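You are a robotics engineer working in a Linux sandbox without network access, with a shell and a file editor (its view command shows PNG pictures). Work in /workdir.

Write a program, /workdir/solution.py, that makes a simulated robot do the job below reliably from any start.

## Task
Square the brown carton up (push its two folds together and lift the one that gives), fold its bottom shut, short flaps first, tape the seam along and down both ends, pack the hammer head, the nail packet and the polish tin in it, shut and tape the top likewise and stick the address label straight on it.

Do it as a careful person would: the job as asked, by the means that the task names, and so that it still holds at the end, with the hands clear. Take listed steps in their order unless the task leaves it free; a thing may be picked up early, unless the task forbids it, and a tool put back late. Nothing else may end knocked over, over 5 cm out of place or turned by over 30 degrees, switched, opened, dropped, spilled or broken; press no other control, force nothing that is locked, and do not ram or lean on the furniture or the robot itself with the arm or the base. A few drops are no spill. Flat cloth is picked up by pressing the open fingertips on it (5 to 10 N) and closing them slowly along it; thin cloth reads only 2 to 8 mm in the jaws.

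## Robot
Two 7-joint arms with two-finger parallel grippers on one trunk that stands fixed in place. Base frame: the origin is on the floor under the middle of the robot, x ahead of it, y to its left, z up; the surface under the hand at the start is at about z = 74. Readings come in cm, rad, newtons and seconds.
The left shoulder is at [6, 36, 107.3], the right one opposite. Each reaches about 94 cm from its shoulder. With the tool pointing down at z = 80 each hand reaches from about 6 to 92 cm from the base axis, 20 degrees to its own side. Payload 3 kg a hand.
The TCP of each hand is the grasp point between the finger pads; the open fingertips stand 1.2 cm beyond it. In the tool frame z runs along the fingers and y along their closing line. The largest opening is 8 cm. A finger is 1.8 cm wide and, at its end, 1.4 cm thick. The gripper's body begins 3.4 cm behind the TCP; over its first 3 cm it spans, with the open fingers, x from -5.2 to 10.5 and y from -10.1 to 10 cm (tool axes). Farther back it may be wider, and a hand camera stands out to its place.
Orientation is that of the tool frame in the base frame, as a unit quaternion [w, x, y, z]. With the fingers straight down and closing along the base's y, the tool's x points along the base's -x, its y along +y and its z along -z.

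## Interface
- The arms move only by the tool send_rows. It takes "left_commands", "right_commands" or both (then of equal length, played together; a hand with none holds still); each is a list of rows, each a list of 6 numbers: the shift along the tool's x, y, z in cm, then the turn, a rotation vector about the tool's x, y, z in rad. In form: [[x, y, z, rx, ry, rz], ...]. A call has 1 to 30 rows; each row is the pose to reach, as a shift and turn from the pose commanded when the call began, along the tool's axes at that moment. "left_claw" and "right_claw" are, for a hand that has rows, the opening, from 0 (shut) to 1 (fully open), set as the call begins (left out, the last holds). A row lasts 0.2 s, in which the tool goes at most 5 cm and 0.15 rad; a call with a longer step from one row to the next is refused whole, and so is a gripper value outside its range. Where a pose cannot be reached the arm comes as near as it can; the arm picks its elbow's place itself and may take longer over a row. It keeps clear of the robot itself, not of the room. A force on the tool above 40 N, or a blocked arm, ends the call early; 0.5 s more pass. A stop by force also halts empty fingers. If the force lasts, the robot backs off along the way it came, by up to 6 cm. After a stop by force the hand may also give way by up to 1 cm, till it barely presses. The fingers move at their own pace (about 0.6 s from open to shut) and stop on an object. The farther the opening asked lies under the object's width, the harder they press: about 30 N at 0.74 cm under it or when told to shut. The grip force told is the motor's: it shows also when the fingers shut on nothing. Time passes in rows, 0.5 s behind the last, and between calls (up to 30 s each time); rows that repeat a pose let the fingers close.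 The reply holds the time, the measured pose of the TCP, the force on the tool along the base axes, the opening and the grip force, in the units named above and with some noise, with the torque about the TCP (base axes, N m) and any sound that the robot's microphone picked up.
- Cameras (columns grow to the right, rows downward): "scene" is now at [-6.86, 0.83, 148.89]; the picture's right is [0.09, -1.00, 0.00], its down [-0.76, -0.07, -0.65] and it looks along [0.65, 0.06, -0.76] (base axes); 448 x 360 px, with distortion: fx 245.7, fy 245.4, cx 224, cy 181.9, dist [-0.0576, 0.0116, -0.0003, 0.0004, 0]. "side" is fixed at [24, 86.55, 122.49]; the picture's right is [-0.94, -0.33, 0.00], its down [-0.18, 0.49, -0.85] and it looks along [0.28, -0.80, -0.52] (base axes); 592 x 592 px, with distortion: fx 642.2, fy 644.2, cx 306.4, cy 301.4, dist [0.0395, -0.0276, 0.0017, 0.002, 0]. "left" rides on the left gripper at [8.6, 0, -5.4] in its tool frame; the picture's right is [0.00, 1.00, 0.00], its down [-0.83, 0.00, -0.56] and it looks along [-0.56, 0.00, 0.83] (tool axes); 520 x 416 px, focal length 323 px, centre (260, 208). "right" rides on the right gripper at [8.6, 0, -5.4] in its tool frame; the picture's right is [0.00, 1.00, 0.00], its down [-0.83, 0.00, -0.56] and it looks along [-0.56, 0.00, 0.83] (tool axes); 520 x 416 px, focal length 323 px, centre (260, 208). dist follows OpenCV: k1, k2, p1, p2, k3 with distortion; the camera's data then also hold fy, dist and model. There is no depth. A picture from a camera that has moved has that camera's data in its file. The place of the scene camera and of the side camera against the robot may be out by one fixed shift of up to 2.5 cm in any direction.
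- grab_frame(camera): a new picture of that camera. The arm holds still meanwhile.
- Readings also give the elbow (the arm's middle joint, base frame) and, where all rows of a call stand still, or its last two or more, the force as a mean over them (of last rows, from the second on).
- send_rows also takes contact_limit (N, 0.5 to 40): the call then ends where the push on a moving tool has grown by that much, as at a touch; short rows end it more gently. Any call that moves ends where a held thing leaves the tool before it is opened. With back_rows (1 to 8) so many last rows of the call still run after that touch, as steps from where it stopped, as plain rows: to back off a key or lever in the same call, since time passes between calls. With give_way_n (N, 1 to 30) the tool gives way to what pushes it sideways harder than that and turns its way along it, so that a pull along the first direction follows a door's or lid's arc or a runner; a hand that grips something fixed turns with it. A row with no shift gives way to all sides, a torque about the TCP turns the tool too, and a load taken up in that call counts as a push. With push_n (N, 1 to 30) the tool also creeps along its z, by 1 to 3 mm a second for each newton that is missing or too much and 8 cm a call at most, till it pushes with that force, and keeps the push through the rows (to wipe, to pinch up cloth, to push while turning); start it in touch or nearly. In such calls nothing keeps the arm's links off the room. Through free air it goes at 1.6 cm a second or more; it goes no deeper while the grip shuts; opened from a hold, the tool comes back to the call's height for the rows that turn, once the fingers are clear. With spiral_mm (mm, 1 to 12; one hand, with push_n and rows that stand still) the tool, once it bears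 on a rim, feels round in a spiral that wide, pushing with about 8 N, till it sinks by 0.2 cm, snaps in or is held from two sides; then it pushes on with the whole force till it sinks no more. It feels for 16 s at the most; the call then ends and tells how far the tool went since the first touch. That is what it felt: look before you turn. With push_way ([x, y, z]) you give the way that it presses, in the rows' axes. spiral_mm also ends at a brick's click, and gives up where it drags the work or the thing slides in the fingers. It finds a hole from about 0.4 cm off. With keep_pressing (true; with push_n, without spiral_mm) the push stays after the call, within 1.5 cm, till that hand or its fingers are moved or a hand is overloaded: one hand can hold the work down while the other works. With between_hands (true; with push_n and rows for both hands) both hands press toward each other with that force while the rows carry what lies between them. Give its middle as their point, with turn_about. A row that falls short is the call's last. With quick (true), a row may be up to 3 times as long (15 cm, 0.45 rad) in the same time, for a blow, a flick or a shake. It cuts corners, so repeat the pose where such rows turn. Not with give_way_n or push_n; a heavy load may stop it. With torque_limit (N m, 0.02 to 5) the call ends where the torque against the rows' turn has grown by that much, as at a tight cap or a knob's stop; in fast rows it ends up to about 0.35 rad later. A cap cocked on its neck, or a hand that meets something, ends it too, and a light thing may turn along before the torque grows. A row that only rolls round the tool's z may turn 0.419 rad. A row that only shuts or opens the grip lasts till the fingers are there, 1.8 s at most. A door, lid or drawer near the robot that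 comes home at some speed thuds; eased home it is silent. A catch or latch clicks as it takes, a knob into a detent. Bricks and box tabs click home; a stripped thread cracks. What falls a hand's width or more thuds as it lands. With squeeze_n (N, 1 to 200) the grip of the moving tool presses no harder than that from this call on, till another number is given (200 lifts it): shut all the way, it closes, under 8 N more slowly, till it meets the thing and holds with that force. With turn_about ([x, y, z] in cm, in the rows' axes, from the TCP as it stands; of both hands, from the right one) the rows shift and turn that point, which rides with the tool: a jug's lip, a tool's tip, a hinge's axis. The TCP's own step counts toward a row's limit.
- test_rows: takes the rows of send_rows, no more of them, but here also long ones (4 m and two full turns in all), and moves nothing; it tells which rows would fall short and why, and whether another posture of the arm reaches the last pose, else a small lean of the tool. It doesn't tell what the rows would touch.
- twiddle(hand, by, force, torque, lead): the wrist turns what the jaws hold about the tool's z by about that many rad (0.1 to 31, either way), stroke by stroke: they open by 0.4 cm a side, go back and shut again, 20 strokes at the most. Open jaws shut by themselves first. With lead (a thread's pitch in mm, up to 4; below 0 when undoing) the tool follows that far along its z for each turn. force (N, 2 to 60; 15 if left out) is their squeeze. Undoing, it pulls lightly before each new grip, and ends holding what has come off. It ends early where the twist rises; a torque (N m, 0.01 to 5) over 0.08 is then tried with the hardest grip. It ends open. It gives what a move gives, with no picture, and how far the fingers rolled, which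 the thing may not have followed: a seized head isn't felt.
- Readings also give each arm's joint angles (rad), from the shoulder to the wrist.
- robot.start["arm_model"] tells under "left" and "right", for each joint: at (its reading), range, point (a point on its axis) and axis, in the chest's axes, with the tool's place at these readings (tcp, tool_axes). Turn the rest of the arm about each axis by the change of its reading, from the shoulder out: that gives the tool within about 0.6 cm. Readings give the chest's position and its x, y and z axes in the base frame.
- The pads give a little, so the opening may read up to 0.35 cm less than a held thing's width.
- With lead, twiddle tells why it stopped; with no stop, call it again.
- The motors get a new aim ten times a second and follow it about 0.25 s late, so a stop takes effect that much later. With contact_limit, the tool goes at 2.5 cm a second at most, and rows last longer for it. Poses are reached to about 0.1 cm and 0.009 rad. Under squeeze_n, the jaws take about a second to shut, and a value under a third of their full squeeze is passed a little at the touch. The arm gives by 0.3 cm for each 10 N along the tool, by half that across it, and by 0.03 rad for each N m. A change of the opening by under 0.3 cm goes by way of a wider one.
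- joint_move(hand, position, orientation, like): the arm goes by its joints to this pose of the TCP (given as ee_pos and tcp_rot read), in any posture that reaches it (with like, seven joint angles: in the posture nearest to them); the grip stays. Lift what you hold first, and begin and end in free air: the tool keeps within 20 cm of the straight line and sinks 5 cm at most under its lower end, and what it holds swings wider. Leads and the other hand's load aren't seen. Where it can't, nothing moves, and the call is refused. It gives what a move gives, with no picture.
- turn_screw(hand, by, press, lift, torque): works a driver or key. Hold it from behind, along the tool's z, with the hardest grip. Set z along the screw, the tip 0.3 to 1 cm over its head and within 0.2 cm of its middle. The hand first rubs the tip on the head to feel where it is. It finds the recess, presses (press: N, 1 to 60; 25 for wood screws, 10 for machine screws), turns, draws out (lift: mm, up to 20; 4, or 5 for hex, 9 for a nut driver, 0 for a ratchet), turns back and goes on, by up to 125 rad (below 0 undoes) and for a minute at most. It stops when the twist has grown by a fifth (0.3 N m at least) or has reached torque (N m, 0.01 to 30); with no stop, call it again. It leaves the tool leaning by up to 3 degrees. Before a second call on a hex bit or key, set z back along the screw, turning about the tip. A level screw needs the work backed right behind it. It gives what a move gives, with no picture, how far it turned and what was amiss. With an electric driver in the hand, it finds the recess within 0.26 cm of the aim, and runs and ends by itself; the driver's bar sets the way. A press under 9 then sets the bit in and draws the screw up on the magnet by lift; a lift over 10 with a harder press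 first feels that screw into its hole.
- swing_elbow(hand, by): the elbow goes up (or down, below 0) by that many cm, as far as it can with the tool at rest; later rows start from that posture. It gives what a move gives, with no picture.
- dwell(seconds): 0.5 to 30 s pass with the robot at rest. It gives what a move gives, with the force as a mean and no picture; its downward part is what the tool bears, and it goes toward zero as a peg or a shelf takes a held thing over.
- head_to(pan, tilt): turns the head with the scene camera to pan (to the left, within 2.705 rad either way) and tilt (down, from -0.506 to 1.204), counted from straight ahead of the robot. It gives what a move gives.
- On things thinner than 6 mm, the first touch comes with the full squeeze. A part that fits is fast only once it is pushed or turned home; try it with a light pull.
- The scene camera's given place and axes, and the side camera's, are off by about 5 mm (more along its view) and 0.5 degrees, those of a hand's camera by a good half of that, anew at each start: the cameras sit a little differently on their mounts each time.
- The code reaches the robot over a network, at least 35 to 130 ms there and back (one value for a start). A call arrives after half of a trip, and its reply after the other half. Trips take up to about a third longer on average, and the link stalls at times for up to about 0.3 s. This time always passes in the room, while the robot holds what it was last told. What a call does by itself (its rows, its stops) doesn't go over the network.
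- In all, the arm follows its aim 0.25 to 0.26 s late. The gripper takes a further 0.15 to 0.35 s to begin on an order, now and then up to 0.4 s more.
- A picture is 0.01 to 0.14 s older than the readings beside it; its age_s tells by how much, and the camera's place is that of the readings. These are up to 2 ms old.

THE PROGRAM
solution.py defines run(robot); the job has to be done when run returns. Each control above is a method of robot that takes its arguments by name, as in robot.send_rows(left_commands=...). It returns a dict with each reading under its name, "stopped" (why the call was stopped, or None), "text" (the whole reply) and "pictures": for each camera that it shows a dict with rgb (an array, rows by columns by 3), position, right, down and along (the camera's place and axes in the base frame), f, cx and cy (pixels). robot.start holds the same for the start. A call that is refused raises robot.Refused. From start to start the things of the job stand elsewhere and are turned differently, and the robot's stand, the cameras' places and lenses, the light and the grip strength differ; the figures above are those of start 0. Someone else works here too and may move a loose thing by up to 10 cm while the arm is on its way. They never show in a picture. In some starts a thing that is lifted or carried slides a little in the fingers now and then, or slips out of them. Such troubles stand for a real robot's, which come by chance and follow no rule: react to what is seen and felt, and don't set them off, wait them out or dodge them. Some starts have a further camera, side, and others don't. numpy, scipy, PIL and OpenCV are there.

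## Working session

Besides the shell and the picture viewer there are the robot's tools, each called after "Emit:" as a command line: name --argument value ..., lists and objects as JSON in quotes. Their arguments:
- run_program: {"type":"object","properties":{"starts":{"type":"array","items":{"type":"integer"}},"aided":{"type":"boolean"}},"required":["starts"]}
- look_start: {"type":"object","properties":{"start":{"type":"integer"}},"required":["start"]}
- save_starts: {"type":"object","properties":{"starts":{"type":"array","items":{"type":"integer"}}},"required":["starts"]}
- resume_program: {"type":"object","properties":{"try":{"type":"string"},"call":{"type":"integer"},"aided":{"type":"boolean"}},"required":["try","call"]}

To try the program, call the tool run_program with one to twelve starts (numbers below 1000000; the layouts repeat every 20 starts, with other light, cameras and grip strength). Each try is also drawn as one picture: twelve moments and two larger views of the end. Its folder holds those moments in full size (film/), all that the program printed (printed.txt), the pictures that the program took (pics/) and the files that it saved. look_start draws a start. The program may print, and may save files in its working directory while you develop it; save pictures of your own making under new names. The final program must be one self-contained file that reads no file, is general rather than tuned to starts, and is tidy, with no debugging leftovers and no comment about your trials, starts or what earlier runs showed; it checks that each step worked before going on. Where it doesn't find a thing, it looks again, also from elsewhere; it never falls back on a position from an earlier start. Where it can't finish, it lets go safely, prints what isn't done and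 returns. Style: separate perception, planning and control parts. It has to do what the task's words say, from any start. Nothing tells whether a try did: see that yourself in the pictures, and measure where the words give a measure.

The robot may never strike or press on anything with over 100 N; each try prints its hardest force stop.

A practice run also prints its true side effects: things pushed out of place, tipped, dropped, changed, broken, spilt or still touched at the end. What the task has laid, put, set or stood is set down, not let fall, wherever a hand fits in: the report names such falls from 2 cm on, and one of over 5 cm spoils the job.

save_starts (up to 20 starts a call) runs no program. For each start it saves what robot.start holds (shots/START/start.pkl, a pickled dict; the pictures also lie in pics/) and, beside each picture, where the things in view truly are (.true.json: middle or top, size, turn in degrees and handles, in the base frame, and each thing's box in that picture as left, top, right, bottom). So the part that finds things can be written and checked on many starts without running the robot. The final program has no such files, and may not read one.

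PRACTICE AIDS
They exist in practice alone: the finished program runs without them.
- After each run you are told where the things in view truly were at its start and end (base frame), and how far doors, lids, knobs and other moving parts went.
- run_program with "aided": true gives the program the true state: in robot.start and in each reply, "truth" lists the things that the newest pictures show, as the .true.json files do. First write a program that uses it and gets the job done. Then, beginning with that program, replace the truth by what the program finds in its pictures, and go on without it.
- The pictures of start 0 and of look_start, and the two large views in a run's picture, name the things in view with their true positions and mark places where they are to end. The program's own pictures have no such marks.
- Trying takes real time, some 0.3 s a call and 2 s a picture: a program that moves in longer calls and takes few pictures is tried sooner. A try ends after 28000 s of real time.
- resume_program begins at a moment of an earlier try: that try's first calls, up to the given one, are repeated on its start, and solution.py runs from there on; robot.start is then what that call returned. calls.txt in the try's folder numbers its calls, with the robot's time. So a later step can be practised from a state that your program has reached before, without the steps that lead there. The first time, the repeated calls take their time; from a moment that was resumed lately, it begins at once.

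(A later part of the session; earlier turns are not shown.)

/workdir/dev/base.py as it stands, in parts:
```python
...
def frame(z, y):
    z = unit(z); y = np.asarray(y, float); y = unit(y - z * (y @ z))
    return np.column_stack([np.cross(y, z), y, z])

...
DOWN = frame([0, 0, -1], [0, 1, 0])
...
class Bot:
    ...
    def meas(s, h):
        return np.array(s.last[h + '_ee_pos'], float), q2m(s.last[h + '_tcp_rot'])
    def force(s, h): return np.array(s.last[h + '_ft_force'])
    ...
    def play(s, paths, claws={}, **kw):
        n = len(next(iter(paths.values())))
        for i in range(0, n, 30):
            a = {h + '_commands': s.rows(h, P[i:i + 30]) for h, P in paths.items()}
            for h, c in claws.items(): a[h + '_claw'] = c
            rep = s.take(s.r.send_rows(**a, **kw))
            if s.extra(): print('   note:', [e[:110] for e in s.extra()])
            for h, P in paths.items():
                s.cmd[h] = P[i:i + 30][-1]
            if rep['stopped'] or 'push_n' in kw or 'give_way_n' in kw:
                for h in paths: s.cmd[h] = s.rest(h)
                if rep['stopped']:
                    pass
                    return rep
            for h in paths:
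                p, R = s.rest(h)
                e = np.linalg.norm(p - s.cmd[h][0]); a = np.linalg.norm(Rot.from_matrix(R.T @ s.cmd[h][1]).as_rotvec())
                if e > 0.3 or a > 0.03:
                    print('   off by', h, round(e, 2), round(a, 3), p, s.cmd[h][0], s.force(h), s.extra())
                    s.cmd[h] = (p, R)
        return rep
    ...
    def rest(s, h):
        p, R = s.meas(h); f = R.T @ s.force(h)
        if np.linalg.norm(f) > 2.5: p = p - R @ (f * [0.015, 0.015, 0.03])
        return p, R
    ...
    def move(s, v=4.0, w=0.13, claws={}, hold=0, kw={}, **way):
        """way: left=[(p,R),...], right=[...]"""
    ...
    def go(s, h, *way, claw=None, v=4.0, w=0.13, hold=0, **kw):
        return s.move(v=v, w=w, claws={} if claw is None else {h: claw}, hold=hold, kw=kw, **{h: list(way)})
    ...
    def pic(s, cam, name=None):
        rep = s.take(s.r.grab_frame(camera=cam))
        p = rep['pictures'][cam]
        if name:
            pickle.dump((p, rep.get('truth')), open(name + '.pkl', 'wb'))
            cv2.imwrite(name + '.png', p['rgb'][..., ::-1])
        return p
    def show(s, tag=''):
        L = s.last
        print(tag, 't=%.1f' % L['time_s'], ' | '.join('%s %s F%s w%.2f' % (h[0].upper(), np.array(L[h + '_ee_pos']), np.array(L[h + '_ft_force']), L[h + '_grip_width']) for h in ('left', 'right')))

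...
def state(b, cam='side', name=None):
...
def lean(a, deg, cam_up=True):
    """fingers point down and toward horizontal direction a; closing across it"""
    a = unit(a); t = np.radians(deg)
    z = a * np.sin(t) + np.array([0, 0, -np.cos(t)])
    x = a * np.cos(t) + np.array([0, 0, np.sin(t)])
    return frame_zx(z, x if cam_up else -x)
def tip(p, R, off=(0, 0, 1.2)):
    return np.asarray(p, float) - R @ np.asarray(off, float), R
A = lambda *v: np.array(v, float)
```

View /workdir/tmp/m.png

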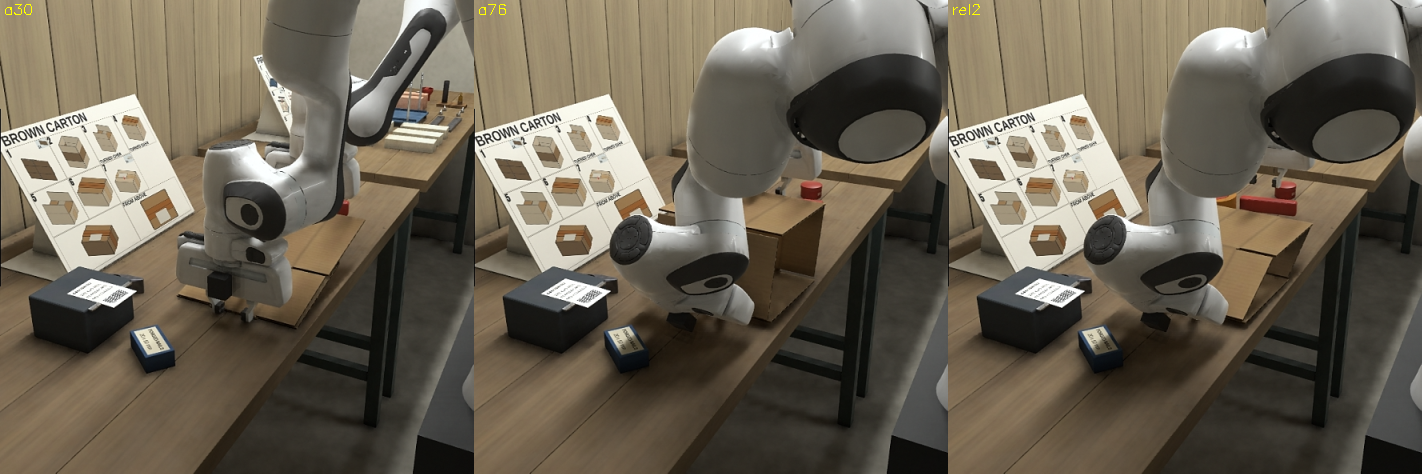

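```bash
cd /workdir
cat > dev/e4.py <<'E'
def run(robot):
    b = Bot(robot)
    X, By, zB, t, g = 50.6, 12.95, 74.2, 0.4, 2.0
    def vee(phi, dz=0):
        be = np.radians(max(45, phi / 2)); f = np.radians(phi)
        R = frame([0, np.cos(be), -np.sin(be)], [0, np.sin(be), np.cos(be)])
        Uz = zB + 14 * np.sin(f) + t / 2
        Lz = Uz - g * np.cos(be)
        Ly = By - (Lz - zB) / np.tan(max(f, be)) - t / 2 / np.sin(f) if f > be else By - 14 * np.cos(f) - 0.3 + g * np.cos(be) / np.tan(be)
        return tip([X, Ly, Lz + dz], R, (0, -g / 2, 1.2))
    p, R = vee(34, 0.5)
    b.go('right', (p - R[:, 2] * 6, R), claw=g / 8); b.show()
    b.go('right', (p, R), v=1); b.show()
    b.go('right', *[vee(a, 0.5 * max(0, (50 - a) / 16)) for a in range(36, 78, 3)], hold=4); b.show(75)
    state(b, name='v75')
    for i in range(3):
        b.go('right', vee(75, -0.1 * (i + 1)), hold=4); b.show(i)
        if b.force('right')[2] > 4: break
    dz = -0.1 * (i + 1)
    state(b, name='v75b')
    b.go('right', vee(79, dz), hold=4); b.show(79)
    b.go('left', (b.cmd['left'][0] + [0, 1, 1], None), (b.cmd['left'][0] + [0, 12, 16], None)); b.show('left away')
    state(b, name='v79')
    for a0, a1 in ((81, 90), (92, 110), (112, 136)):
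        b.go('right', *[vee(a, dz) for a in range(a0, a1 + 1, 2)], hold=4); b.show(a1)
        state(b, name='v%d' % a1)
    b.go('right', *[vee(a, 0.3) for a in range(134, 92, -3)], hold=4); b.show()
    state(b, name='vb')
    b.go('right', (b.cmd['right'][0] + [0, -8, 8], None), v=1)
    state(b, name='rel')
E
cat dev/base.py dev/e4.py > solution.py
```

```text
(no output)
```

Emit:
resume_program --try "007_start5" --call 25 --aided true

```text
start 5: the program ran to its end; ended at 78 s after 19 calls; force stops 0; side effects: none; picture: runs/008_start5/film.png
truly, at the start (base frame, cm): brown carton middle [56.0, 24.0, 74.2], turned -90.0 degrees; hammer head middle [73.4, 35.5, 75.5], turned -160.0 degrees; brown carton inside top [52.0, 24.0, 81.3], turned -90.0 degrees; nail packet middle [56.1, 49.8, 75.4], turned 142.0 degrees; polish tin middle [55.4, -30.3, 75.6], turned -51.0 degrees; address label middle [66.3, 48.0, 81.5], turned -90.0 degrees; brown carton left bottom flap middle [48.2, 27.0, 74.8], turned to 0.0 degrees (shut 90.0, open 0.0); brown carton back bottom flap middle [47.9, 10.0, 75.1], turned to 0.0 degrees (shut 90.0, open 0.0); brown carton front bottom flap middle [47.9, 24.0, 74.2], turned to 0.0 degrees (shut 90.0, open 0.0); brown carton left wall middle [56.0, 27.0, 74.8], turned to 2.0 degrees (shut 90.0, open 0.0); brown carton back wall middle [56.0, 10.0, 75.1], turned to 178.0 degrees (shut 90.0, open 0.0); label feeder middle [70.1, 48.0, 77.7], turned -90.0 degrees; brown carton left top flap middle [63.7, 27.0, 74.8], turned to 0.0 degrees (shut 90.0, open 0.0); brown carton back top flap middle [64.1, 10.0, 75.1], turned to 0.0 degrees (shut 90.0, open 0.0); brown carton front top flap middle [64.1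, 24.0, 74.2], turned to 0.0 degrees (shut 90.0, open 0.0); red tape gun middle [62.4, -11.6, 76.9], turned 10.0 degrees
truly, at the end (base frame, cm): brown carton middle [49.9, 30.2, 74.2], turned -89.0 degrees; hammer head middle [73.4, 35.5, 75.5], turned -160.0 degrees; brown carton inside top [46.0, 30.2, 81.3], turned -89.0 degrees; nail packet middle [56.1, 49.8, 75.4], turned 142.0 degrees; polish tin middle [55.4, -30.3, 75.6], turned -51.0 degrees; address label middle [66.3, 48.0, 81.5], turned -90.0 degrees; brown carton left wall middle [49.8, 34.6, 78.5], turned to 34.8 degrees (shut 90.0, open 0.0); brown carton left top flap middle [57.6, 34.8, 78.5], turned to 0.0 degrees (shut 90.0, open 0.0); brown carton left bottom flap middle [42.1, 34.5, 78.5], turned to 0.0 degrees (shut 90.0, open 0.0); brown carton front top flap middle [58.1, 30.4, 74.2], turned to 0.3 degrees (shut 90.0, open 0.0); brown carton front bottom flap middle [41.8, 30.1, 74.2], turned to 0.1 degrees (shut 90.0, open 0.0); brown carton back wall middle [50.1, 18.8, 82.6], turned to 145.2 degrees (shut 90.0, open 0.0); brown carton back top flap middle [58.3, 18.9, 82.6], turned to 0.0 degrees (shut 90.0, open 0.0); brown carton right wall middle [50.2, 14.4, 78.2], turned to 34.8 degrees (shut 90.0, open 0.0); brown carton back bottom flap middle [42.0, 18.6, 82.6], turned to 0.0 degrees (shut 90.0, open 0.0); brown carton right top flap middle [58.0, 14.5, 78.2], turned to -0.0 degrees (shut 90.0, open 0.0)
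truly, parts that move: brown carton left bottom flap turns from 90 (shut) to 0 (open) degrees: 0 at the start, 0 to 0 on the way, 0 at the end; brown carton back bottom flap turns from 90 (shut) to 0 (open) degrees: 0 at the start, 0 to 0 on the way, 0 at the end; brown carton front bottom flap turns from 90 (shut) to 0 (open) degrees: 0 at the start, 0 to 0.1 on the way, 0.1 at the end; brown carton left wall turns from 90 (shut) to 0 (open) degrees: 2 at the start, 2 to 100.2 on the way, 34.8 at the end; brown carton back wall turns from 90 (shut) to 0 (open) degrees: 178 at the start, 79.8 to 178 on the way, 145.2 at the end; brown carton left top flap turns from 90 (shut) to 0 (open) degrees: 0 at the start, 0 to 0 on the way, 0 at the end; brown carton back top flap turns from 90 (shut) to 0 (open) degrees: 0 at the start, 0 to 0 on the way, 0 at the end; brown carton front top flap turns from 90 (shut) to 0 (open) degrees: 0 at the start, 0 to 0.3 on the way, 0.3 at the end
 t=47.8 L [50.9 33.9 75.8] F[-0.4  0.1 -0.1] w3.98 | R [50.7 -2.  87.1] F[-0.1 -0.2  0.8] w2.03
   off by right 0.31 0.006 [50.8  2.1 82.9] [50.6  2.3 82.9] [-0.7 -1.7  1.5] []
 t=49.9 L [51.  34.  75.8] F[-0.3  0.7  0.8] w4.01 | R [50.8  2.1 82.9] F[-0.7 -1.7  1.5] w1.99
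75 t=54.1 L [51.1 34.4 75.9] F[-0.8  8.9  4.1] w4.01 | R [50.6  9.2 88.3] F[ 2.2 -5.3  6.9] w2.22
[v75] Bb=0 Bt=0 Bw=104 Fb=0 Ft=0 Lb=0 Lt=0 Rb=-0 lw=76 rw=76 | carton [50.5, 22.8, 74.2] y-92.0 t0 | inside [46.5, 23.0, 81.3] y-92.0 tNone
0 t=56.0 L [51.1 34.4 75.9] F[-1.4  9.9  4.9] w4.01 | R [50.6  9.2 88.3] F[ 1.9 -4.8  7.6] w2.22
[v75b] Bb=0 Bt=0 Bw=104 Fb=0 Ft=0 Lb=0 Lt=0 Rb=-0 lw=76 rw=76 | carton [50.5, 22.8, 74.2] y-92.0 t0 | inside [46.5, 23.0, 81.3] y-92.0 tNone
79 t=57.8 L [51.1 34.4 75.9] F[0.  9.7 5.1] w4.01 | R [50.6 10.2 88.6] F[ 0.6 -5.1  6.4] w2.21
   note: ['stopped in row 4 (right hand): the held thing left the tool; the commanded pose is now the measured one']
left away t=59.1 L [50.8 37.3 80. ] F[-1.7  0.4  1. ] w4.00 | R [50.2 10.4 88.2] F[-2.9 -0.1  1.3] w2.36
[v79] Bb=0 Bt=0 Bw=125 Fb=0 Ft=0 Lb=0 Lt=0 Rb=-0 lw=55 rw=55 | carton [49.9, 28.1, 74.2] y-90.0 t0 | inside [45.9, 28.1, 81.3] y-90.0 tNone
   off by right 0.3 0.01 [50.4 12.5 88.3] [50.6 12.4 88.4] [ 0.1 -0.5 -0.3] []
90 t=61.8 L [51.  37.1 79.8] F[ 0.3  0.5 -0.2] w4.00 | R [50.4 12.5 88.3] F[ 0.1 -0.5 -0.3] w2.05
[v90] Bb=0 Bt=0 Bw=136 Fb=0 Ft=0 Lb=0 Lt=0 Rb=-0 lw=44 rw=44 | carton [50.0, 28.4, 74.2] y-89.0 t0 | inside [46.0, 28.4, 81.3] y-89.0 tNone
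110 t=65.5 L [51.  37.1 79.8] F[-0.6 -0.1 -0.2] w4.00 | R [50.6 17.3 88. ] F[ 0.  -0.6  0.2] w2.05
[v110] Bb=0 Bt=0 Bw=136 Fb=0 Ft=0 Lb=0 Lt=0 Rb=-0 lw=44 rw=44 | carton [50.0, 28.4, 74.2] y-89.0 t0 | inside [46.0, 28.4, 81.3] y-89.0 tNone
136 t=69.7 L [51.  37.1 79.8] F[ 0.8  0.3 -0.6] w4.00 | R [50.6 22.6 84.8] F[ 0.5  0.8 -1.5] w2.05
[v136] Bb=0 Bt=0 Bw=145 Fb=0 Ft=0 Lb=0 Lt=0 Rb=-0 lw=35 rw=35 | carton [49.9, 30.2, 74.2] y-89.0 t0 | inside [46.0, 30.2, 81.3] y-89.0 tNone
 t=74.2 L [51.  37.1 79.8] F[ 0.3 -0.2  0.3] w4.00 | R [50.7 13.9 89. ] F[-0.2 -0.1  0.9] w2.05
[vb] Bb=0 Bt=0 Bw=145 Fb=0 Ft=0 Lb=0 Lt=0 Rb=-0 lw=35 rw=35 | carton [49.9, 30.2, 74.2] y-89.0 t0 | inside [46.0, 30.2, 81.3] y-89.0 tNone
[rel] Bb=0 Bt=0 Bw=145 Fb=0 Ft=0 Lb=0 Lt=0 Rb=-0 lw=35 rw=35 | carton [49.9, 30.2, 74.2] y-89.0 t0 | inside [46.0, 30.2, 81.3] y-89.0 tNone
```

```bash
cd /workdir
cat > dev/e5.py <<'E'
def truth0(b):
    T = b.last['truth']; T = T['things'] if isinstance(T, dict) else T
    return {t['name']: t for t in T}
def run(robot):
    b = Bot(robot)
    X, Ay = 48.0, 27.5
    RL = lean([0, -1, 0], 0, True); RR = lean([0, 1, 0], 0, False)
    b.move(left=[([45, 45, 100], RL)], right=[tip([51, 12, 80], DOWN)], claws=dict(left=0.6, right=1))
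    b.go('right', tip([51, 12, 74.85], DOWN), hold=2, v=2); b.show()
    p = b.cmd['right'][0]
    b.go('right', (p + [-3, -1.5, 0], DOWN), (p + [-3, -1.5, 5], DOWN), v=1)
    th = state(b, name='s0')
    X, Ay = th['brown carton']['centre'][0], th['brown carton']['centre'][1] + 10
    Cy = Ay - 34
    b.move(left=[tip([X, Ay + 1.8, 85], RL)], right=[tip([X, Cy - 1.8, 85], RR)], claws=dict(left=0.6, right=0.6))
    b.move(left=[tip([X, Ay + 1.8, 74.15], RL), tip([X, Ay + 0.9, 74.15], RL)], right=[tip([X, Cy - 1.8, 74.15], RR), tip([X, Cy - 0.7, 74.15], RR)], v=2, hold=3); b.show('in')
    def cpt(sq, al):
        return tip([X, Ay - (34.1 - sq) * np.cos(al) - 0.9, 74.15 + (34.1 - sq) * np.sin(al)], RR)
    b.go('right', *[cpt(0.45, np.radians(a)) for a in range(1, 10)], hold=3); b.show('up')
    for sq in np.arange(0.6, 2.1, 0.15):
        b.go('right', cpt(sq, np.radians(9)), hold=2); b.show('%.2f' % sq)
        if abs(b.force('right')[1]) < 8 and sq > 0.8: break
    state(b, name='pop')
    def pose(phi, tau, By, th, lag, rl, h=1.3):
        f, t = np.radians(phi - tau), np.radians(tau)
        B = A(X, By, 74.2); w = A(0, -np.cos(f), np.sin(f)); n = A(0, np.sin(f), np.cos(f))
        Ap = B + 20 * A(0, np.cos(t), np.sin(t)); C = B + 14 * w
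        return tip(Ap + h * w + 0.18 * n, lean([0, -1, 0], th), (0.9, 0, 1.2)), tip(C + [0, -0.15, 0], lean([0, 1, 0], rl, False), (-0.9, 0, 1.2 - lag))
    def track(keys, hs=None):
        L, R = [], []
        for k0, k1 in zip(keys, keys[1:]):
            n = int(max(abs(k1[0] - k0[0]) / 2, abs(k1[3] - k0[3]) / 4, abs(k1[2] - k0[2]) / 1, 1))
            for s in np.arange(1, n + 1) / n:
                l, r = pose(*(A(*k0) + (A(*k1) - A(*k0)) * s)); L.append(l); R.append(r)
        b.play(dict(left=L + L[-1:] * 3, right=R + R[-1:] * 3)); b.show(keys[-1][0]); state(b, name='k%d' % keys[-1][0])
    B0 = Ay - 20
    K = [(24, 0, B0, 0, 0.75, 0, -0.1), (30, 0, B0 - 7, 0, 0.75, 0, -0.1), (50, 0, B0 - 10, 25, 0.75, 0, 0.5), (65, 0, B0 - 10, 45, 0.75, 0, 1.3), (80, 0, B0 - 10, 48, 2, 0, 1.3),
         (100, 18, B0 - 10, 60, 2, 0, 1.3), (140, 42, B0 - 10, 75, 2, 15, 1.3), (100, 16, B0 - 10, 65, 2, 5, 1.3), (85, 10, B0 - 10, 60, 2, 0, 1.3)]
    for k in range(len(K) - 1): track(K[k:k + 2])
    b.move(left=[(b.cmd['left'][0] + [0, 5, 3], None)], right=[(b.cmd['right'][0] + [0, -4, 0], None)], v=0.5)
    state(b, name='rel')
E
cat dev/base.py dev/e5.py > solution.py
```

```text
(no output)
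```

Emit:
run_program --starts '[0]' --aided true

```text
start 0: the program crashed; ended at 34 s after 23 calls; force stops 1, the hardest at 46 N; side effects: none; picture: runs/009_start0/film.png
truly, at the start (base frame, cm): brown carton middle [51.0, 19.0, 74.2], turned -90.0 degrees; hammer head middle [41.1, 45.2, 75.5], turned -103.0 degrees; brown carton inside top [47.0, 19.0, 81.3], turned -90.0 degrees; nail packet middle [50.7, 35.5, 75.4], turned -49.0 degrees; polish tin middle [45.3, -30.5, 75.6], turned -61.0 degrees; address label middle [61.3, 43.0, 81.5], turned -90.0 degrees; brown carton back top flap middle [59.1, 5.0, 75.1], turned to 0.0 degrees (shut 90.0, open 0.0); brown carton back wall middle [51.0, 5.0, 75.1], turned to 178.0 degrees (shut 90.0, open 0.0); red tape gun middle [57.4, -16.6, 76.9], turned 10.0 degrees; brown carton back bottom flap middle [42.9, 5.0, 75.1], turned to 0.0 degrees (shut 90.0, open 0.0); brown carton front top flap middle [59.1, 19.0, 74.2], turned to 0.0 degrees (shut 90.0, open 0.0); brown carton left top flap middle [58.7, 22.0, 74.8], turned to 0.0 degrees (shut 90.0, open 0.0); brown carton left wall middle [51.0, 22.0, 74.8], turned to 2.0 degrees (shut 90.0, open 0.0); brown carton left bottom flap middle [43.3, 22.0, 74.8], turned to 0.0 degrees (shut 90.0, open 0.0); brown carton front bottom flap middle [42.9, 19.0, 74.2], turned to 0.0 degrees (shut 90.0, open 0.0); label feeder middle [65.1, 43.0, 77.7], turned -90.0 degrees
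truly, at the end (base frame, cm): brown carton middle [47.7, 10.3, 76.6], turned -91.0 degrees; hammer head middle [41.1, 45.2, 75.5], turned -103.0 degrees; brown carton inside top [42.5, 10.6, 82.9], turned -91.0 degrees; nail packet middle [50.7, 35.5, 75.4], turned -49.0 degrees; polish tin middle [45.3, -30.5, 75.6], turned -61.0 degrees; address label middle [61.3, 43.0, 81.5], turned -90.0 degrees; brown carton left wall middle [47.6, 13.3, 77.1], turned to 2.0 degrees (shut 90.0, open 0.0); brown carton right wall middle [47.3, -6.7, 77.4], turned to 2.0 degrees (shut 90.0, open 0.0); brown carton right top flap middle [54.9, -6.7, 78.9], turned to 1.2 degrees (shut 90.0, open 0.0); brown carton back wall middle [47.3, -3.6, 77.9], turned to 178.0 degrees (shut 90.0, open 0.0); brown carton left top flap middle [55.2, 13.3, 78.5], turned to 0.0 degrees (shut 90.0, open 0.0); brown carton left bottom flap middle [40.0, 13.4, 75.7], turned to -0.3 degrees (shut 90.0, open 0.0); brown carton back top flap middle [55.3, -3.7, 79.5], turned to -0.9 degrees (shut 90.0, open 0.0); brown carton right bottom flap middle [39.7, -6.6, 76.0], turned to 0.0 degrees (shut 90.0, open 0.0); red tape gun middle [57.4, -16.6, 76.9], turned 10.0 degrees; brown carton front top flap middle [55.7, 10.2, 78.1], turned to 0.1 degrees (shut 90.0, open 0.0)
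truly, parts that move: brown carton back top flap turns from 90 (shut) to 0 (open) degrees: 0 at the start, -0.9 to 0 on the way, -0.9 at the end; brown carton back wall turns from 90 (shut) to 0 (open) degrees: 178 at the start, 178 to 178 on the way, 178 at the end; brown carton back bottom flap turns from 90 (shut) to 0 (open) degrees: 0 at the start, 0 to 0 on the way, 0 at the end; brown carton front top flap turns from 90 (shut) to 0 (open) degrees: 0 at the start, 0 to 0.1 on the way, 0.1 at the end; brown carton left top flap turns from 90 (shut) to 0 (open) degrees: 0 at the start, 0 to 0 on the way, 0 at the end; brown carton left wall turns from 90 (shut) to 0 (open) degrees: 2 at the start, 2 to 2.1 on the way, 2 at the end; brown carton left bottom flap turns from 90 (shut) to 0 (open) degrees: 0 at the start, -0.3 to 0 on the way, -0.3 at the end; brown carton front bottom flap turns from 90 (shut) to 0 (open) degrees: 0 at the start, 0 to 0.8 on the way, 0.8 at the end
  0.4 -14.8   2.3] []
1.20 t=22.7 L [48.1 28.8 75.3] F[-0.4 14.2  0. ] w4.79 | R [48.  -6.4 80.5] F[  0.4 -14.8   2.3] w4.81
1.35 t=24.0 L [48.1 29.  75.3] F[-0.3 19.3  0.2] w4.79 | R [48.  -6.2 80.6] F[  0.  -20.7   3.2] w4.81
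1.50 t=25.2 L [48.1 29.1 75.3] F[ 0.  22.2  0.4] w4.79 | R [48.  -6.1 80.5] F[  0.3 -23.8   2.8] w4.81
1.65 t=26.4 L [48.1 29.2 75.3] F[ 0.3 22.6  0.6] w4.79 | R [48.  -6.1 80.4] F[  0.2 -25.1   2.8] w4.81
   off by right 0.34 0.012 [48.1 -5.6 80.4] [48.  -5.3 80.4] [  0.1 -26.7   3.3] []
1.80 t=27.7 L [48.1 29.2 75.3] F[ 0.1 23.5  0.1] w4.79 | R [48.1 -6.  80.5] F[  0.1 -26.7   3.3] w4.81
1.95 t=28.9 L [48.1 29.5 75.3] F[-0.1 31.3  0.8] w4.79 | R [48.1 -5.8 80.5] F[  0.  -33.1   4.1] w4.81
[pop] Bb=0 Bt=0 Bw=178 Fb=0 Ft=0 Lb=0 Lt=0 lw=2 | carton [48.1, 18.7, 75.7] y-90.0 t9 | inside [44.1, 19.8, 82.8] y-90.0 tNone
   off by left 0.54 0.012 [47.9 22.1 75.4] [48.  21.6 75.5] [ 0.6 20.3 -2.5] []
30 t=31.8 L [47.9 22.4 75.3] F[ 0.6 20.3 -2.5] w4.79 | R [ 48.  -12.7  81.8] F[  0.5 -20.7   4. ] w4.81
[k30] Bb=0 Bt=0 Bw=178 Fb=0 Ft=0 Lb=0 Lt=0 lw=2 | carton [48.0, 11.6, 76.1] y-90.0 t11 | inside [44.0, 13.0, 83.1] y-90.0 tNone
   note: ['stopped in row 5 (left hand): the force on the tool passed its limit at 46 N (the readings are from after the ']
50 t=33.6 L [48.1 21.6 75.3] F[-0.4 -0.3  0.1] w4.79 | R [ 48.1 -13.3  83.1] F[0.5 0.6 0. ] w4.81
[k50] Bb=0 Bt=-1 Bw=178 Fb=1 Ft=0 Lb=-0 Lt=0 lw=2 | carton [47.7, 10.3, 76.7] y-91.0 t12 | inside [42.3, 10.5, 82.9] y-91.0 tNone
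Traceback (most recent call last):
  File "solution.py", line 198, in run
    for k in range(len(K) - 1): track(K[k:k + 2])
                                ~~~~~^^^^^^^^^^^^
  File "solution.py", line 194, in track
    b.play(dict(left=L + L[-1:] * 3, right=R + R[-1:] * 3)); b.show(keys[-1][0]); state(b, name='k%d' % keys[-1][0])
    ~~~~~~^^^^^^^^^^^^^^^^^^^^^^^^^^^^^^^^^^^^^^^^^^^^^^^^^
  File "solution.py", line 48, in play
    rep = s.take(s.r.send_rows(**a, **kw))
                 ~~~~~~~~~~~~~^^^^^^^^^^^
Refused: row 1 steps farther than a row can; nothing moved
```

```bash
cd /workdir; head -9 runs/009_start0/calls.txt | tr '\n' ';'; cat >> dev/base.py <<'E'
def truth0(b):
    T = b.last['truth']; T = T['things'] if isinstance(T, dict) else T
    return {t['name']: t for t in T}
def phi(b, cam='scene'):
    b.pic(cam); th = truth0(b)
    for n, f in (('brown carton left wall', 0), ('brown carton right wall', 0), ('brown carton back wall', 1)):
        if n in th: return abs(180 * f - th[n]['now'])
E
cat > dev/e6.py <<'E'
def run(robot):
    b = Bot(robot)
    X, Ay = 48.1, 27.6
    def servo(F):
        for i in range(8):
            f = -b.force('right')[1]
            if abs(f - F) < 1.5: break
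            b.go('right', (b.cmd['right'][0] + [0, np.clip((F - f) * 0.045, -0.5, 0.4), 0], None), hold=2)
    def rep(tag):
        print(tag, 'phi', phi(b), 'F', b.force('right'), b.meas('left')[0], b.meas('right')[0])
    for F in (10, 20, 30, 36):
        servo(F); rep('flat %d' % F)
    servo(20)
    b.go('right', (b.cmd['right'][0] + [0, 0, 1], None), v=0.2, hold=2); rep('up1')
    servo(36); rep('up1 36')
    servo(10)
    b.go('right', (b.cmd['right'][0] + [0, 0.3, 3], None), v=0.3, hold=2); rep('up4')
    servo(3); rep('up4 light')
    servo(1.5); rep('up4 lighter')
    servo(36); rep('up4 36')
E
cat dev/base.py dev/e6.py > solution.py
```

```text
1 3.3 s send_rows;2 5.0 s send_rows;3 7.4 s send_rows;4 7.5 s grab_frame;5 10.8 s send_rows;6 13.5 s send_rows;7 16.6 s send_rows;8 17.8 s send_rows;9 19.0 s send_rows;
```

Emit:
resume_program --try "009_start0" --call 6 --aided true

```text
start 0: the program ran to its end; ended at 62 s after 46 calls; force stops 0; side effects: order carton right is still touched; order carton left is still touched; picture: runs/010_start0/film.png
truly, at the start (base frame, cm): brown carton middle [51.0, 19.0, 74.2], turned -90.0 degrees; hammer head middle [41.1, 45.2, 75.5], turned -103.0 degrees; brown carton inside top [47.0, 19.0, 81.3], turned -90.0 degrees; nail packet middle [50.7, 35.5, 75.4], turned -49.0 degrees; polish tin middle [45.3, -30.5, 75.6], turned -61.0 degrees; address label middle [61.3, 43.0, 81.5], turned -90.0 degrees; brown carton back top flap middle [59.1, 5.0, 75.1], turned to 0.0 degrees (shut 90.0, open 0.0); brown carton back wall middle [51.0, 5.0, 75.1], turned to 178.0 degrees (shut 90.0, open 0.0); red tape gun middle [57.4, -16.6, 76.9], turned 10.0 degrees; brown carton back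 bottom flap middle [42.9, 5.0, 75.1], turned to 0.0 degrees (shut 90.0, open 0.0); brown carton front top flap middle [59.1, 19.0, 74.2], turned to 0.0 degrees (shut 90.0, open 0.0); brown carton left top flap middle [58.7, 22.0, 74.8], turned to 0.0 degrees (shut 90.0, open 0.0); brown carton left wall middle [51.0, 22.0, 74.8], turned to 2.0 degrees (shut 90.0, open 0.0); brown carton left bottom flap middle [43.3, 22.0, 74.8], turned to 0.0 degrees (shut 90.0, open 0.0); brown carton front bottom flap middle [42.9, 19.0, 74.2], turned to 0.0 degrees (shut 90.0, open 0.0); label feeder middle [65.1, 43.0, 77.7], turned -90.0 degrees
truly, at the end (base frame, cm): brown carton middle [48.1, 18.6, 74.2], turned -90.0 degrees; hammer head middle [41.1, 45.2, 75.5], turned -103.0 degrees; brown carton inside top [44.2, 18.6, 81.3], turned -90.0 degrees; nail packet middle [50.7, 35.5, 75.4], turned -49.0 degrees; polish tin middle [45.3, -30.5, 75.6], turned -61.0 degrees; address label middle [61.3, 43.0, 81.5], turned -90.0 degrees; brown carton left wall middle [48.1, 22.0, 76.8], turned to 19.0 degrees (shut 90.0, open 0.0); brown carton right wall middle [48.2, 1.9, 76.5], turned to 19.0 degrees (shut 90.0, open 0.0); brown carton left top flap middle [55.8, 22.1, 76.8], turned to 0.0 degrees (shut 90.0, open 0.0); brown carton left bottom flap middle [40.3, 22.0, 76.8], turned to 0.0 degrees (shut 90.0, open 0.0); brown carton back wall middle [48.2, 5.4, 79.1], turned to 161.0 degrees (shut 90.0, open 0.0); brown carton right bottom flap middle [40.4, 1.9, 76.5], turned to 0.0 degrees (shut 90.0, open 0.0); brown carton right top flap middle [55.9, 2.0, 76.5], turned to 0.0 degrees (shut 90.0, open 0.0); brown carton back bottom flap middle [40.0, 5.3, 79.1],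 turned to 0.0 degrees (shut 90.0, open 0.0); brown carton back top flap middle [56.3, 5.4, 79.1], turned to 0.0 degrees (shut 90.0, open 0.0); brown carton front top flap middle [56.2, 18.6, 74.2], turned to 0.1 degrees (shut 90.0, open 0.0)
truly, parts that move: brown carton back top flap turns from 90 (shut) to 0 (open) degrees: 0 at the start, 0 to 0 on the way, 0 at the end; brown carton back wall turns from 90 (shut) to 0 (open) degrees: 178 at the start, 161 to 178 on the way, 161 at the end; brown carton back bottom flap turns from 90 (shut) to 0 (open) degrees: 0 at the start, 0 to 0 on the way, 0 at the end; brown carton front top flap turns from 90 (shut) to 0 (open) degrees: 0 at the start, 0 to 0.1 on the way, 0.1 at the end; brown carton left top flap turns from 90 (shut) to 0 (open) degrees: 0 at the start, 0 to 0 on the way, 0 at the end; brown carton left wall turns from 90 (shut) to 0 (open) degrees: 2 at the start, 2 to 19.1 on the way, 19 at the end; brown carton left bottom flap turns from 90 (shut) to 0 (open) degrees: 0 at the start, 0 to 0 on the way, 0 at the end; brown carton front bottom flap turns from 90 (shut) to 0 (open) degrees: 0 at the start, 0 to 0.1 on the way, 0.1 at the end
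flat 10 phi 2.0 F [  0.1 -10.   -0.6] [48.  28.7 75.3] [48.  -7.1 75.3]
   off by right 0.38 0.009 [48.  -6.5 75.2] [47.9 -6.1 75.3] [  0.1 -18.4   1.6] []
flat 20 phi 2.0 F [  0.  -19.1   2.3] [48.1 29.  75.4] [48.  -6.7 75.3]
flat 30 phi 2.0 F [ -0.2 -28.9   4. ] [48.1 29.3 75.4] [48.1 -6.4 75.2]
   off by right 0.39 0.006 [48.  -5.8 75.1] [48.  -5.5 75.2] [ -0.2 -32.1   5.4] []
flat 36 phi 2.0 F [  0.3 -35.1   6.2] [48.1 29.5 75.4] [48.1 -6.2 75.2]
   off by right 0.32 0.003 [48.1 -6.1 75.2] [48.  -6.4 75.1] [  0.1 -23.4   2.9] []
up1 phi 2.0 F [  0.1 -21.4   0.4] [48.  29.1 75.3] [48.1 -6.6 76.1]
   off by right 0.33 0.007 [48.1 -5.8 76.1] [48.1 -5.4 76.2] [ -0.2 -29.6   1.7] []
up1 36 phi 5.0 F [  0.1 -34.8   1.2] [48.1 29.6 75.3] [48.1 -6.1 76.1]
   off by right 0.45 0.01 [48.  -6.5 76.1] [48.1 -7.  76.1] [  0.3 -16.1   0.4] []
up4 phi 5.4 F [ 0.1 -9.9  1.6] [48.  28.7 75.3] [48.  -6.8 79.3]
   off by right 0.35 0.006 [48.1 -6.9 79.3] [48.  -7.2 79.1] [-0.3 -4.1  0.1] []
up4 light phi 5.4 F [-0.3 -4.1  0.1] [48.1 28.5 75.3] [48.1 -7.  79.3]
up4 lighter phi 5.4 F [ 0.5 -2.4 -0.7] [48.1 28.4 75.3] [48.  -7.1 79.3]
   off by right 0.39 0.006 [48.1 -5.9 79.2] [48.1 -5.5 79.3] [  0.6 -18.5   4.7] []
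   off by right 0.37 0.007 [48.2 -5.1 79.2] [48.1 -4.8 79.2] [ -0.2 -32.4   8.5] []
up4 36 phi 19.0 F [  0.2 -34.8   8.9] [48.1 29.5 75.3] [48.2 -5.6 79.4]
```

```bash
cd /workdir
python3 - <<'E'
s=open('/workdir/dev/base.py').read()
s=s.replace("if e > 0.3 or a > 0.03:","F = np.linalg.norm(s.force(h))\n                if e > 0.35 + 0.015 * F or a > 0.03 + 0.002 * F:")
s=s.replace("[0.015, 0.015, 0.03]","[0.028, 0.028, 0.03]")
open('/workdir/dev/base.py','w').write(s)
E
cat > dev/e5.py <<'E'
def run(robot):
    b = Bot(robot)
    X, Ay = 48.1, 27.6
    RL = lean([0, -1, 0], 0, True); RR = lean([0, 1, 0], 0, False)
    def cpt(sq, up):
        return tip([X, Ay - np.sqrt((34.1 - sq) ** 2 - up ** 2) - 0.9, 74.15 + up], RR)
    b.go('right', cpt(0.6, 0), cpt(0.6, 1.2), v=0.3, hold=2); b.show('up')
    b.go('right', cpt(2.05, 1.2), v=0.2, hold=2); b.show('sq'); print(phi(b))
    b.go('right', cpt(2.1, 2.3), v=0.2, hold=2); b.show('sq'); print(phi(b))
    b.go('right', cpt(1.1, 3), cpt(1.0, 5.2), v=0.3, hold=2); b.show('sq'); print(phi(b))
    def pose(phi, tau, By, th, lag, rl, h=1.3):
        f, t = np.radians(phi - tau), np.radians(tau)
        B = A(X, By, 74.38); w = A(0, -np.cos(f), np.sin(f)); n = A(0, np.sin(f), np.cos(f))
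        Ap = B + 20 * A(0, np.cos(t), np.sin(t)); C = B + 14 * w
        return tip(Ap + h * w + 0.25 * n, lean([0, -1, 0], th), (0.9, 0, 1.2)), tip(C + [0, -0.15, 0], lean([0, 1, 0], rl, False), (-0.9, 0, 1.2 - lag))
    def track(keys, hs=None):
        L, R = [], []
        for k0, k1 in zip(keys, keys[1:]):
            n = int(max(abs(k1[0] - k0[0]) / 2, abs(k1[3] - k0[3]) / 4, abs(k1[2] - k0[2]) / 1, 1))
            for s in np.arange(1, n + 1) / n:
                l, r = pose(*(A(*k0) + (A(*k1) - A(*k0)) * s)); L.append(l); R.append(r)
        b.play(dict(left=L + L[-1:] * 3, right=R + R[-1:] * 3)); b.show(keys[-1][0]); state(b, name='k%d' % keys[-1][0])
    B0 = Ay - 20
    K = [(24, 0, B0, 0, 0.75, 0, -0.9), (30, 0, B0 - 7, 0, 0.75, 0, -0.6), (50, 0, B0 - 10, 25, 0.75, 0, 0.5), (65, 0, B0 - 10, 45, 0.75, 0, 1.15), (80, 0, B0 - 10, 48, 2, 0, 1.2),
         (100, 18, B0 - 10, 60, 2, 0, 1.3), (140, 42, B0 - 10, 75, 2, 15, 1.3), (101, 16, B0 - 10, 65, 2, 5, 1.3), (85, 10, B0 - 10, 60, 2, 0, 1.3)]
    for k in range(len(K) - 1): track(K[k:k + 2])
    b.move(left=[(b.cmd['left'][0] + [0, 5, 3], None)], right=[(b.cmd['right'][0] + [0, -4, 0], None)], v=0.5)
    state(b, name='rel')
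E
cat dev/base.py dev/e5.py > solution.py
```

```text
(no output)
```

Emit:
resume_program --try "009_start0" --call 6 --aided true

```text
start 0: the program ran to its end; ended at 57 s after 25 calls; force stops 0; side effects: none; picture: runs/011_start0/film.png
truly, at the start (base frame, cm): brown carton middle [51.0, 19.0, 74.2], turned -90.0 degrees; hammer head middle [41.1, 45.2, 75.5], turned -103.0 degrees; brown carton inside top [47.0, 19.0, 81.3], turned -90.0 degrees; nail packet middle [50.7, 35.5, 75.4], turned -49.0 degrees; polish tin middle [45.3, -30.5, 75.6], turned -61.0 degrees; address label middle [61.3, 43.0, 81.5], turned -90.0 degrees; brown carton back top flap middle [59.1, 5.0, 75.1], turned to 0.0 degrees (shut 90.0, open 0.0); brown carton back wall middle [51.0, 5.0, 75.1], turned to 178.0 degrees (shut 90.0, open 0.0); red tape gun middle [57.4, -16.6, 76.9], turned 10.0 degrees; brown carton back bottom flap middle [42.9, 5.0, 75.1], turned to 0.0 degrees (shut 90.0, open 0.0); brown carton front top flap middle [59.1, 19.0, 74.2], turned to 0.0 degrees (shut 90.0, open 0.0); brown carton left top flap middle [58.7, 22.0, 74.8], turned to 0.0 degrees (shut 90.0, open 0.0); brown carton left wall middle [51.0, 22.0, 74.8], turned to 2.0 degrees (shut 90.0, open 0.0); brown carton left bottom flap middle [43.3, 22.0, 74.8], turned to 0.0 degrees (shut 90.0, open 0.0); brown carton front bottom flap middle [42.9, 19.0, 74.2], turned to 0.0 degrees (shut 90.0, open 0.0); label feeder middle [65.1, 43.0, 77.7], turned -90.0 degrees
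truly, at the end (base frame, cm): brown carton middle [49.0, 6.9, 74.2], turned -84.0 degrees; hammer head middle [41.1, 45.2, 75.5], turned -103.0 degrees; brown carton inside top [45.0, 6.5, 81.3], turned -84.0 degrees; nail packet middle [50.7, 35.5, 75.4], turned -49.0 degrees; polish tin middle [45.3, -30.5, 75.6], turned -61.0 degrees; address label middle [61.3, 43.0, 81.5], turned -90.0 degrees; brown carton back wall middle [50.5, -6.9, 76.1], turned to 173.9 degrees (shut 90.0, open 0.0); brown carton right wall middle [50.8, -10.0, 74.9], turned to 6.1 degrees (shut 90.0, open 0.0); brown carton back bottom flap middle [42.4, -7.8, 76.1], turned to 0.0 degrees (shut 90.0, open 0.0); brown carton right bottom flap middle [43.1, -10.8, 74.9], turned to -0.0 degrees (shut 90.0, open 0.0); brown carton left wall middle [48.6, 10.0, 75.3], turned to 6.1 degrees (shut 90.0, open 0.0); brown carton back top flap middle [58.6, -6.0, 76.1], turned to 0.0 degrees (shut 90.0, open 0.0); brown carton right top flap middle [58.5, -9.1, 74.9], turned to 0.0 degrees (shut 90.0, open 0.0); brown carton left top flap middle [56.3, 10.8, 75.3], turned to 0.0 degrees (shut 90.0, open 0.0); brown carton left bottom flap middle [41.0, 9.1, 75.3], turned to 0.0 degrees (shut 90.0, open 0.0); red tape gun middle [58.3, -21.2, 76.9], turned -10.0 degrees
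truly, parts that move: brown carton back top flap turns from 90 (shut) to 0 (open) degrees: 0 at the start, 0 to 0 on the way, 0 at the end; brown carton back wall turns from 90 (shut) to 0 (open) degrees: 178 at the start, 155.8 to 178 on the way, 173.9 at the end; brown carton back bottom flap turns from 90 (shut) to 0 (open) degrees: 0 at the start, 0 to 0 on the way, 0 at the end; brown carton front top flap turns from 90 (shut) to 0 (open) degrees: 0 at the start, 0 to 0.2 on the way, 0.2 at the end; brown carton left top flap turns from 90 (shut) to 0 (open) degrees: 0 at the start, 0 to 0 on the way, 0 at the end; brown carton left wall turns from 90 (shut) to 0 (open) degrees: 2 at the start, 2 to 24.2 on the way, 6.1 at the end; brown carton left bottom flap turns from 90 (shut) to 0 (open) degrees: 0 at the start, 0 to 0 on the way, 0 at the end; brown carton front bottom flap turns from 90 (shut) to 0 (open) degrees: 0 at the start, 0 to 0.1 on the way, 0.1 at the end
up t=15.9 L [48.1 28.7 75.3] F[ 0.7  9.5 -1.2] w4.83 | R [48.1 -7.1 76.5] F[-0.4 -9.3  0.6] w4.82
sq t=18.5 L [48.1 29.3 75.3] F[ 0.3 26.   0. ] w4.83 | R [48.2 -6.3 76.3] F[ -0.4 -25.9   1.4] w4.82
6.1
sq t=20.9 L [48.  29.3 75.3] F[ 0.5 26.8  0.9] w4.83 | R [48.2 -6.2 77.6] F[ -0.8 -26.1   3.5] w4.82
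11.3
sq t=24.5 L [48.1 28.6 75.3] F[ 0.3  7.1 -1.5] w4.83 | R [48.1 -6.1 80.6] F[ 0.  -6.7  1.8] w4.82
24.2
30 t=27.3 L [48.  22.1 75.5] F[-0.3  0.3 -0.5] w4.79 | R [ 48.2 -12.5  81.9] F[ 0.  -0.5  0.4] w4.79
[k30] Bb=0 Bw=176 Fb=0 Ft=0 Lb=0 Lt=0 Rb=-0 Rt=-0 lw=4 rw=4 | carton [48.5, 11.0, 74.2] y-87.0 t0 | inside [44.5, 10.9, 81.4] y-87.0 tNone
50 t=30.8 L [48.  18.8 75.5] F[ 0.1  0.6 -1. ] w4.79 | R [ 48.2 -12.3  85.6] F[-0.4  0.3  0.5] w4.79
[k50] Bb=0 Bw=174 Fb=0 Ft=0 Lb=0 Lt=0 Rb=-0 Rt=0 lw=6 rw=6 | carton [49.0, 7.2, 74.4] y-84.0 t1 | inside [45.1, 6.6, 81.5] y-84.0 tNone
65 t=33.6 L [48.  18.7 75.7] F[ 0.   0.4 -0.3] w4.79 | R [48.2 -9.3 87.5] F[-0.6  0.   0.1] w4.79
[k65] Bb=0 Bt=0 Bw=174 Fb=0 Ft=0 Lb=0 Lt=0 Rb=-0 lw=6 rw=6 | carton [49.0, 6.9, 74.2] y-84.0 t0 | inside [45.0, 6.5, 81.3] y-84.0 tNone
80 t=36.5 L [48.  19.  75.7] F[-0.5 -0.6  0.7] w4.79 | R [48.2 -5.8 87.5] F[-0.1  0.5 -0.1] w4.79
[k80] Bb=0 Bt=0 Bw=174 Fb=0 Ft=0 Lb=0 Lt=0 Rb=-0 lw=6 rw=6 | carton [49.0, 6.9, 74.2] y-84.0 t0 | inside [45.0, 6.5, 81.3] y-84.0 tNone
100 t=39.9 L [48.  18.1 81.7] F[ 0.4 -0.4 -0.1] w4.79 | R [48.2 -5.3 87.6] F[-0.4  0.2  0.7] w4.79
[k100] Bb=0 Bt=0 Bw=174 Fb=0 Ft=0 Lb=0 Lt=0 Rb=-0 lw=6 rw=6 | carton [49.0, 6.9, 74.2] y-84.0 t0 | inside [45.0, 6.5, 81.3] y-84.0 tNone
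140 t=45.4 L [48.  14.2 88.4] F[-0.1 -0.1 -0.2] w4.79 | R [48.1 -1.2 87.3] F[-0.4 -0.3  0.6] w4.79
[k140] Bb=0 Bt=0 Bw=174 Fb=0 Lb=0 Lt=0 Rb=-0 Rt=0 lw=6 rw=6 | carton [49.0, 6.9, 74.2] y-84.0 t0 | inside [45.0, 6.5, 81.3] y-84.0 tNone
101 t=50.6 L [48.1 18.3 80.9] F[ 0.1  0.1 -0.4] w4.79 | R [48.2 -4.5 87.5] F[ 1.1  0.  -0.1] w4.79
[k101] Bb=0 Bt=0 Bw=174 Fb=0 Ft=0 Lb=0 Lt=0 Rb=-0 lw=6 rw=6 | carton [49.0, 6.9, 74.2] y-84.0 t0 | inside [45.0, 6.5, 81.3] y-84.0 tNone
85 t=53.7 L [48.  18.7 78.9] F[-0.4 -0.4  0.1] w4.79 | R [48.2 -7.  87.2] F[ 0.6 -0.3  0.1] w4.79
[k85] Bb=0 Bt=0 Bw=174 Fb=0 Ft=0 Lb=0 Lt=0 Rb=-0 lw=6 rw=6 | carton [49.0, 6.9, 74.2] y-84.0 t0 | inside [45.0, 6.5, 81.3] y-84.0 tNone
[rel] Bb=0 Bt=0 Bw=174 Lb=0 Lt=0 Rb=-0 Rt=0 lw=6 rw=6 | carton [49.0, 6.9, 74.2] y-84.0 t0 | inside [45.0, 6.5, 81.3] y-84.0 tNone
```

```bash
cd /workdir; head -16 runs/011_start0/calls.txt | tail -10| tr '\n' ';'; cat > dev/e5.py <<'E'
def run(robot):
    b = Bot(robot)
    X, Ay = 48.1, 27.5
    def pose(phi, tau, By, th, lag, rl, pre):
        f, t = np.radians(phi - tau), np.radians(tau)
        B = A(X, By, 74.38); w = A(0, -np.cos(f), np.sin(f)); n = A(0, np.sin(f), np.cos(f))
        Ap = B + 20 * A(0, np.cos(t), np.sin(t)); C = B + 14 * w
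        dz = 1.8 * np.sin(np.radians(min(th, 48))) - 0.23
        h = (dz - 0.36 * np.cos(f)) / np.sin(f)
        P = Ap + A(0, (max(h, 0) * w + 0.36 * n)[1] - pre, dz)
        return tip(P, lean([0, -1, 0], th), (0.9, 0, 1.2)), tip(C + [0, -0.36 * np.sin(f) + pre, 0], lean([0, 1, 0], rl, False), (-0.9, 0, 1.2 - lag))
    def track(keys, hs=None):
        L, R = [], []
        for k0, k1 in zip(keys, keys[1:]):
            n = int(max(abs(k1[0] - k0[0]) / 2, abs(k1[3] - k0[3]) / 4, abs(k1[2] - k0[2]) / 1, 1))
            for s in np.arange(1, n + 1) / n:
                l, r = pose(*(A(*k0) + (A(*k1) - A(*k0)) * s)); L.append(l); R.append(r)
        b.play(dict(left=L + L[-1:] * 3, right=R + R[-1:] * 3)); b.show(keys[-1][0]); state(b, name='k%d' % keys[-1][0])
    B0 = Ay - 20
    K = [(24, 0, B0, 0, 0.75, 0, 0.2), (30, 0, B0 - 7, 0, 0.75, 0, 0.2), (50, 0, B0 - 10, 25, 0.75, 0, 0.15), (65, 0, B0 - 10, 45, 0.9, 0, 0.1), (80, 0, B0 - 10, 48, 2, 0, 0.1),
         (100, 18, B0 - 10, 60, 2, 0, 0.1), (140, 42, B0 - 10, 75, 2, 15, 0.1), (101, 16, B0 - 10, 65, 2, 5, 0), (85, 10, B0 - 10, 60, 2, 0, 0)]
    for k in range(len(K) - 1): track(K[k:k + 2])
    b.move(left=[(b.cmd['left'][0] + [0, 5, 3], None)], right=[(b.cmd['right'][0] + [0, -4, 0], None)], v=0.5)
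    state(b, name='rel')
E
cat dev/base.py dev/e5.py > solution.py
```

```text
7 15.9 s send_rows;8 18.5 s send_rows;9 18.6 s grab_frame;10 20.9 s send_rows;11 21.1 s grab_frame;12 24.5 s send_rows;13 24.7 s grab_frame;14 27.3 s send_rows;15 27.4 s grab_frame;16 30.8 s send_rows;
```

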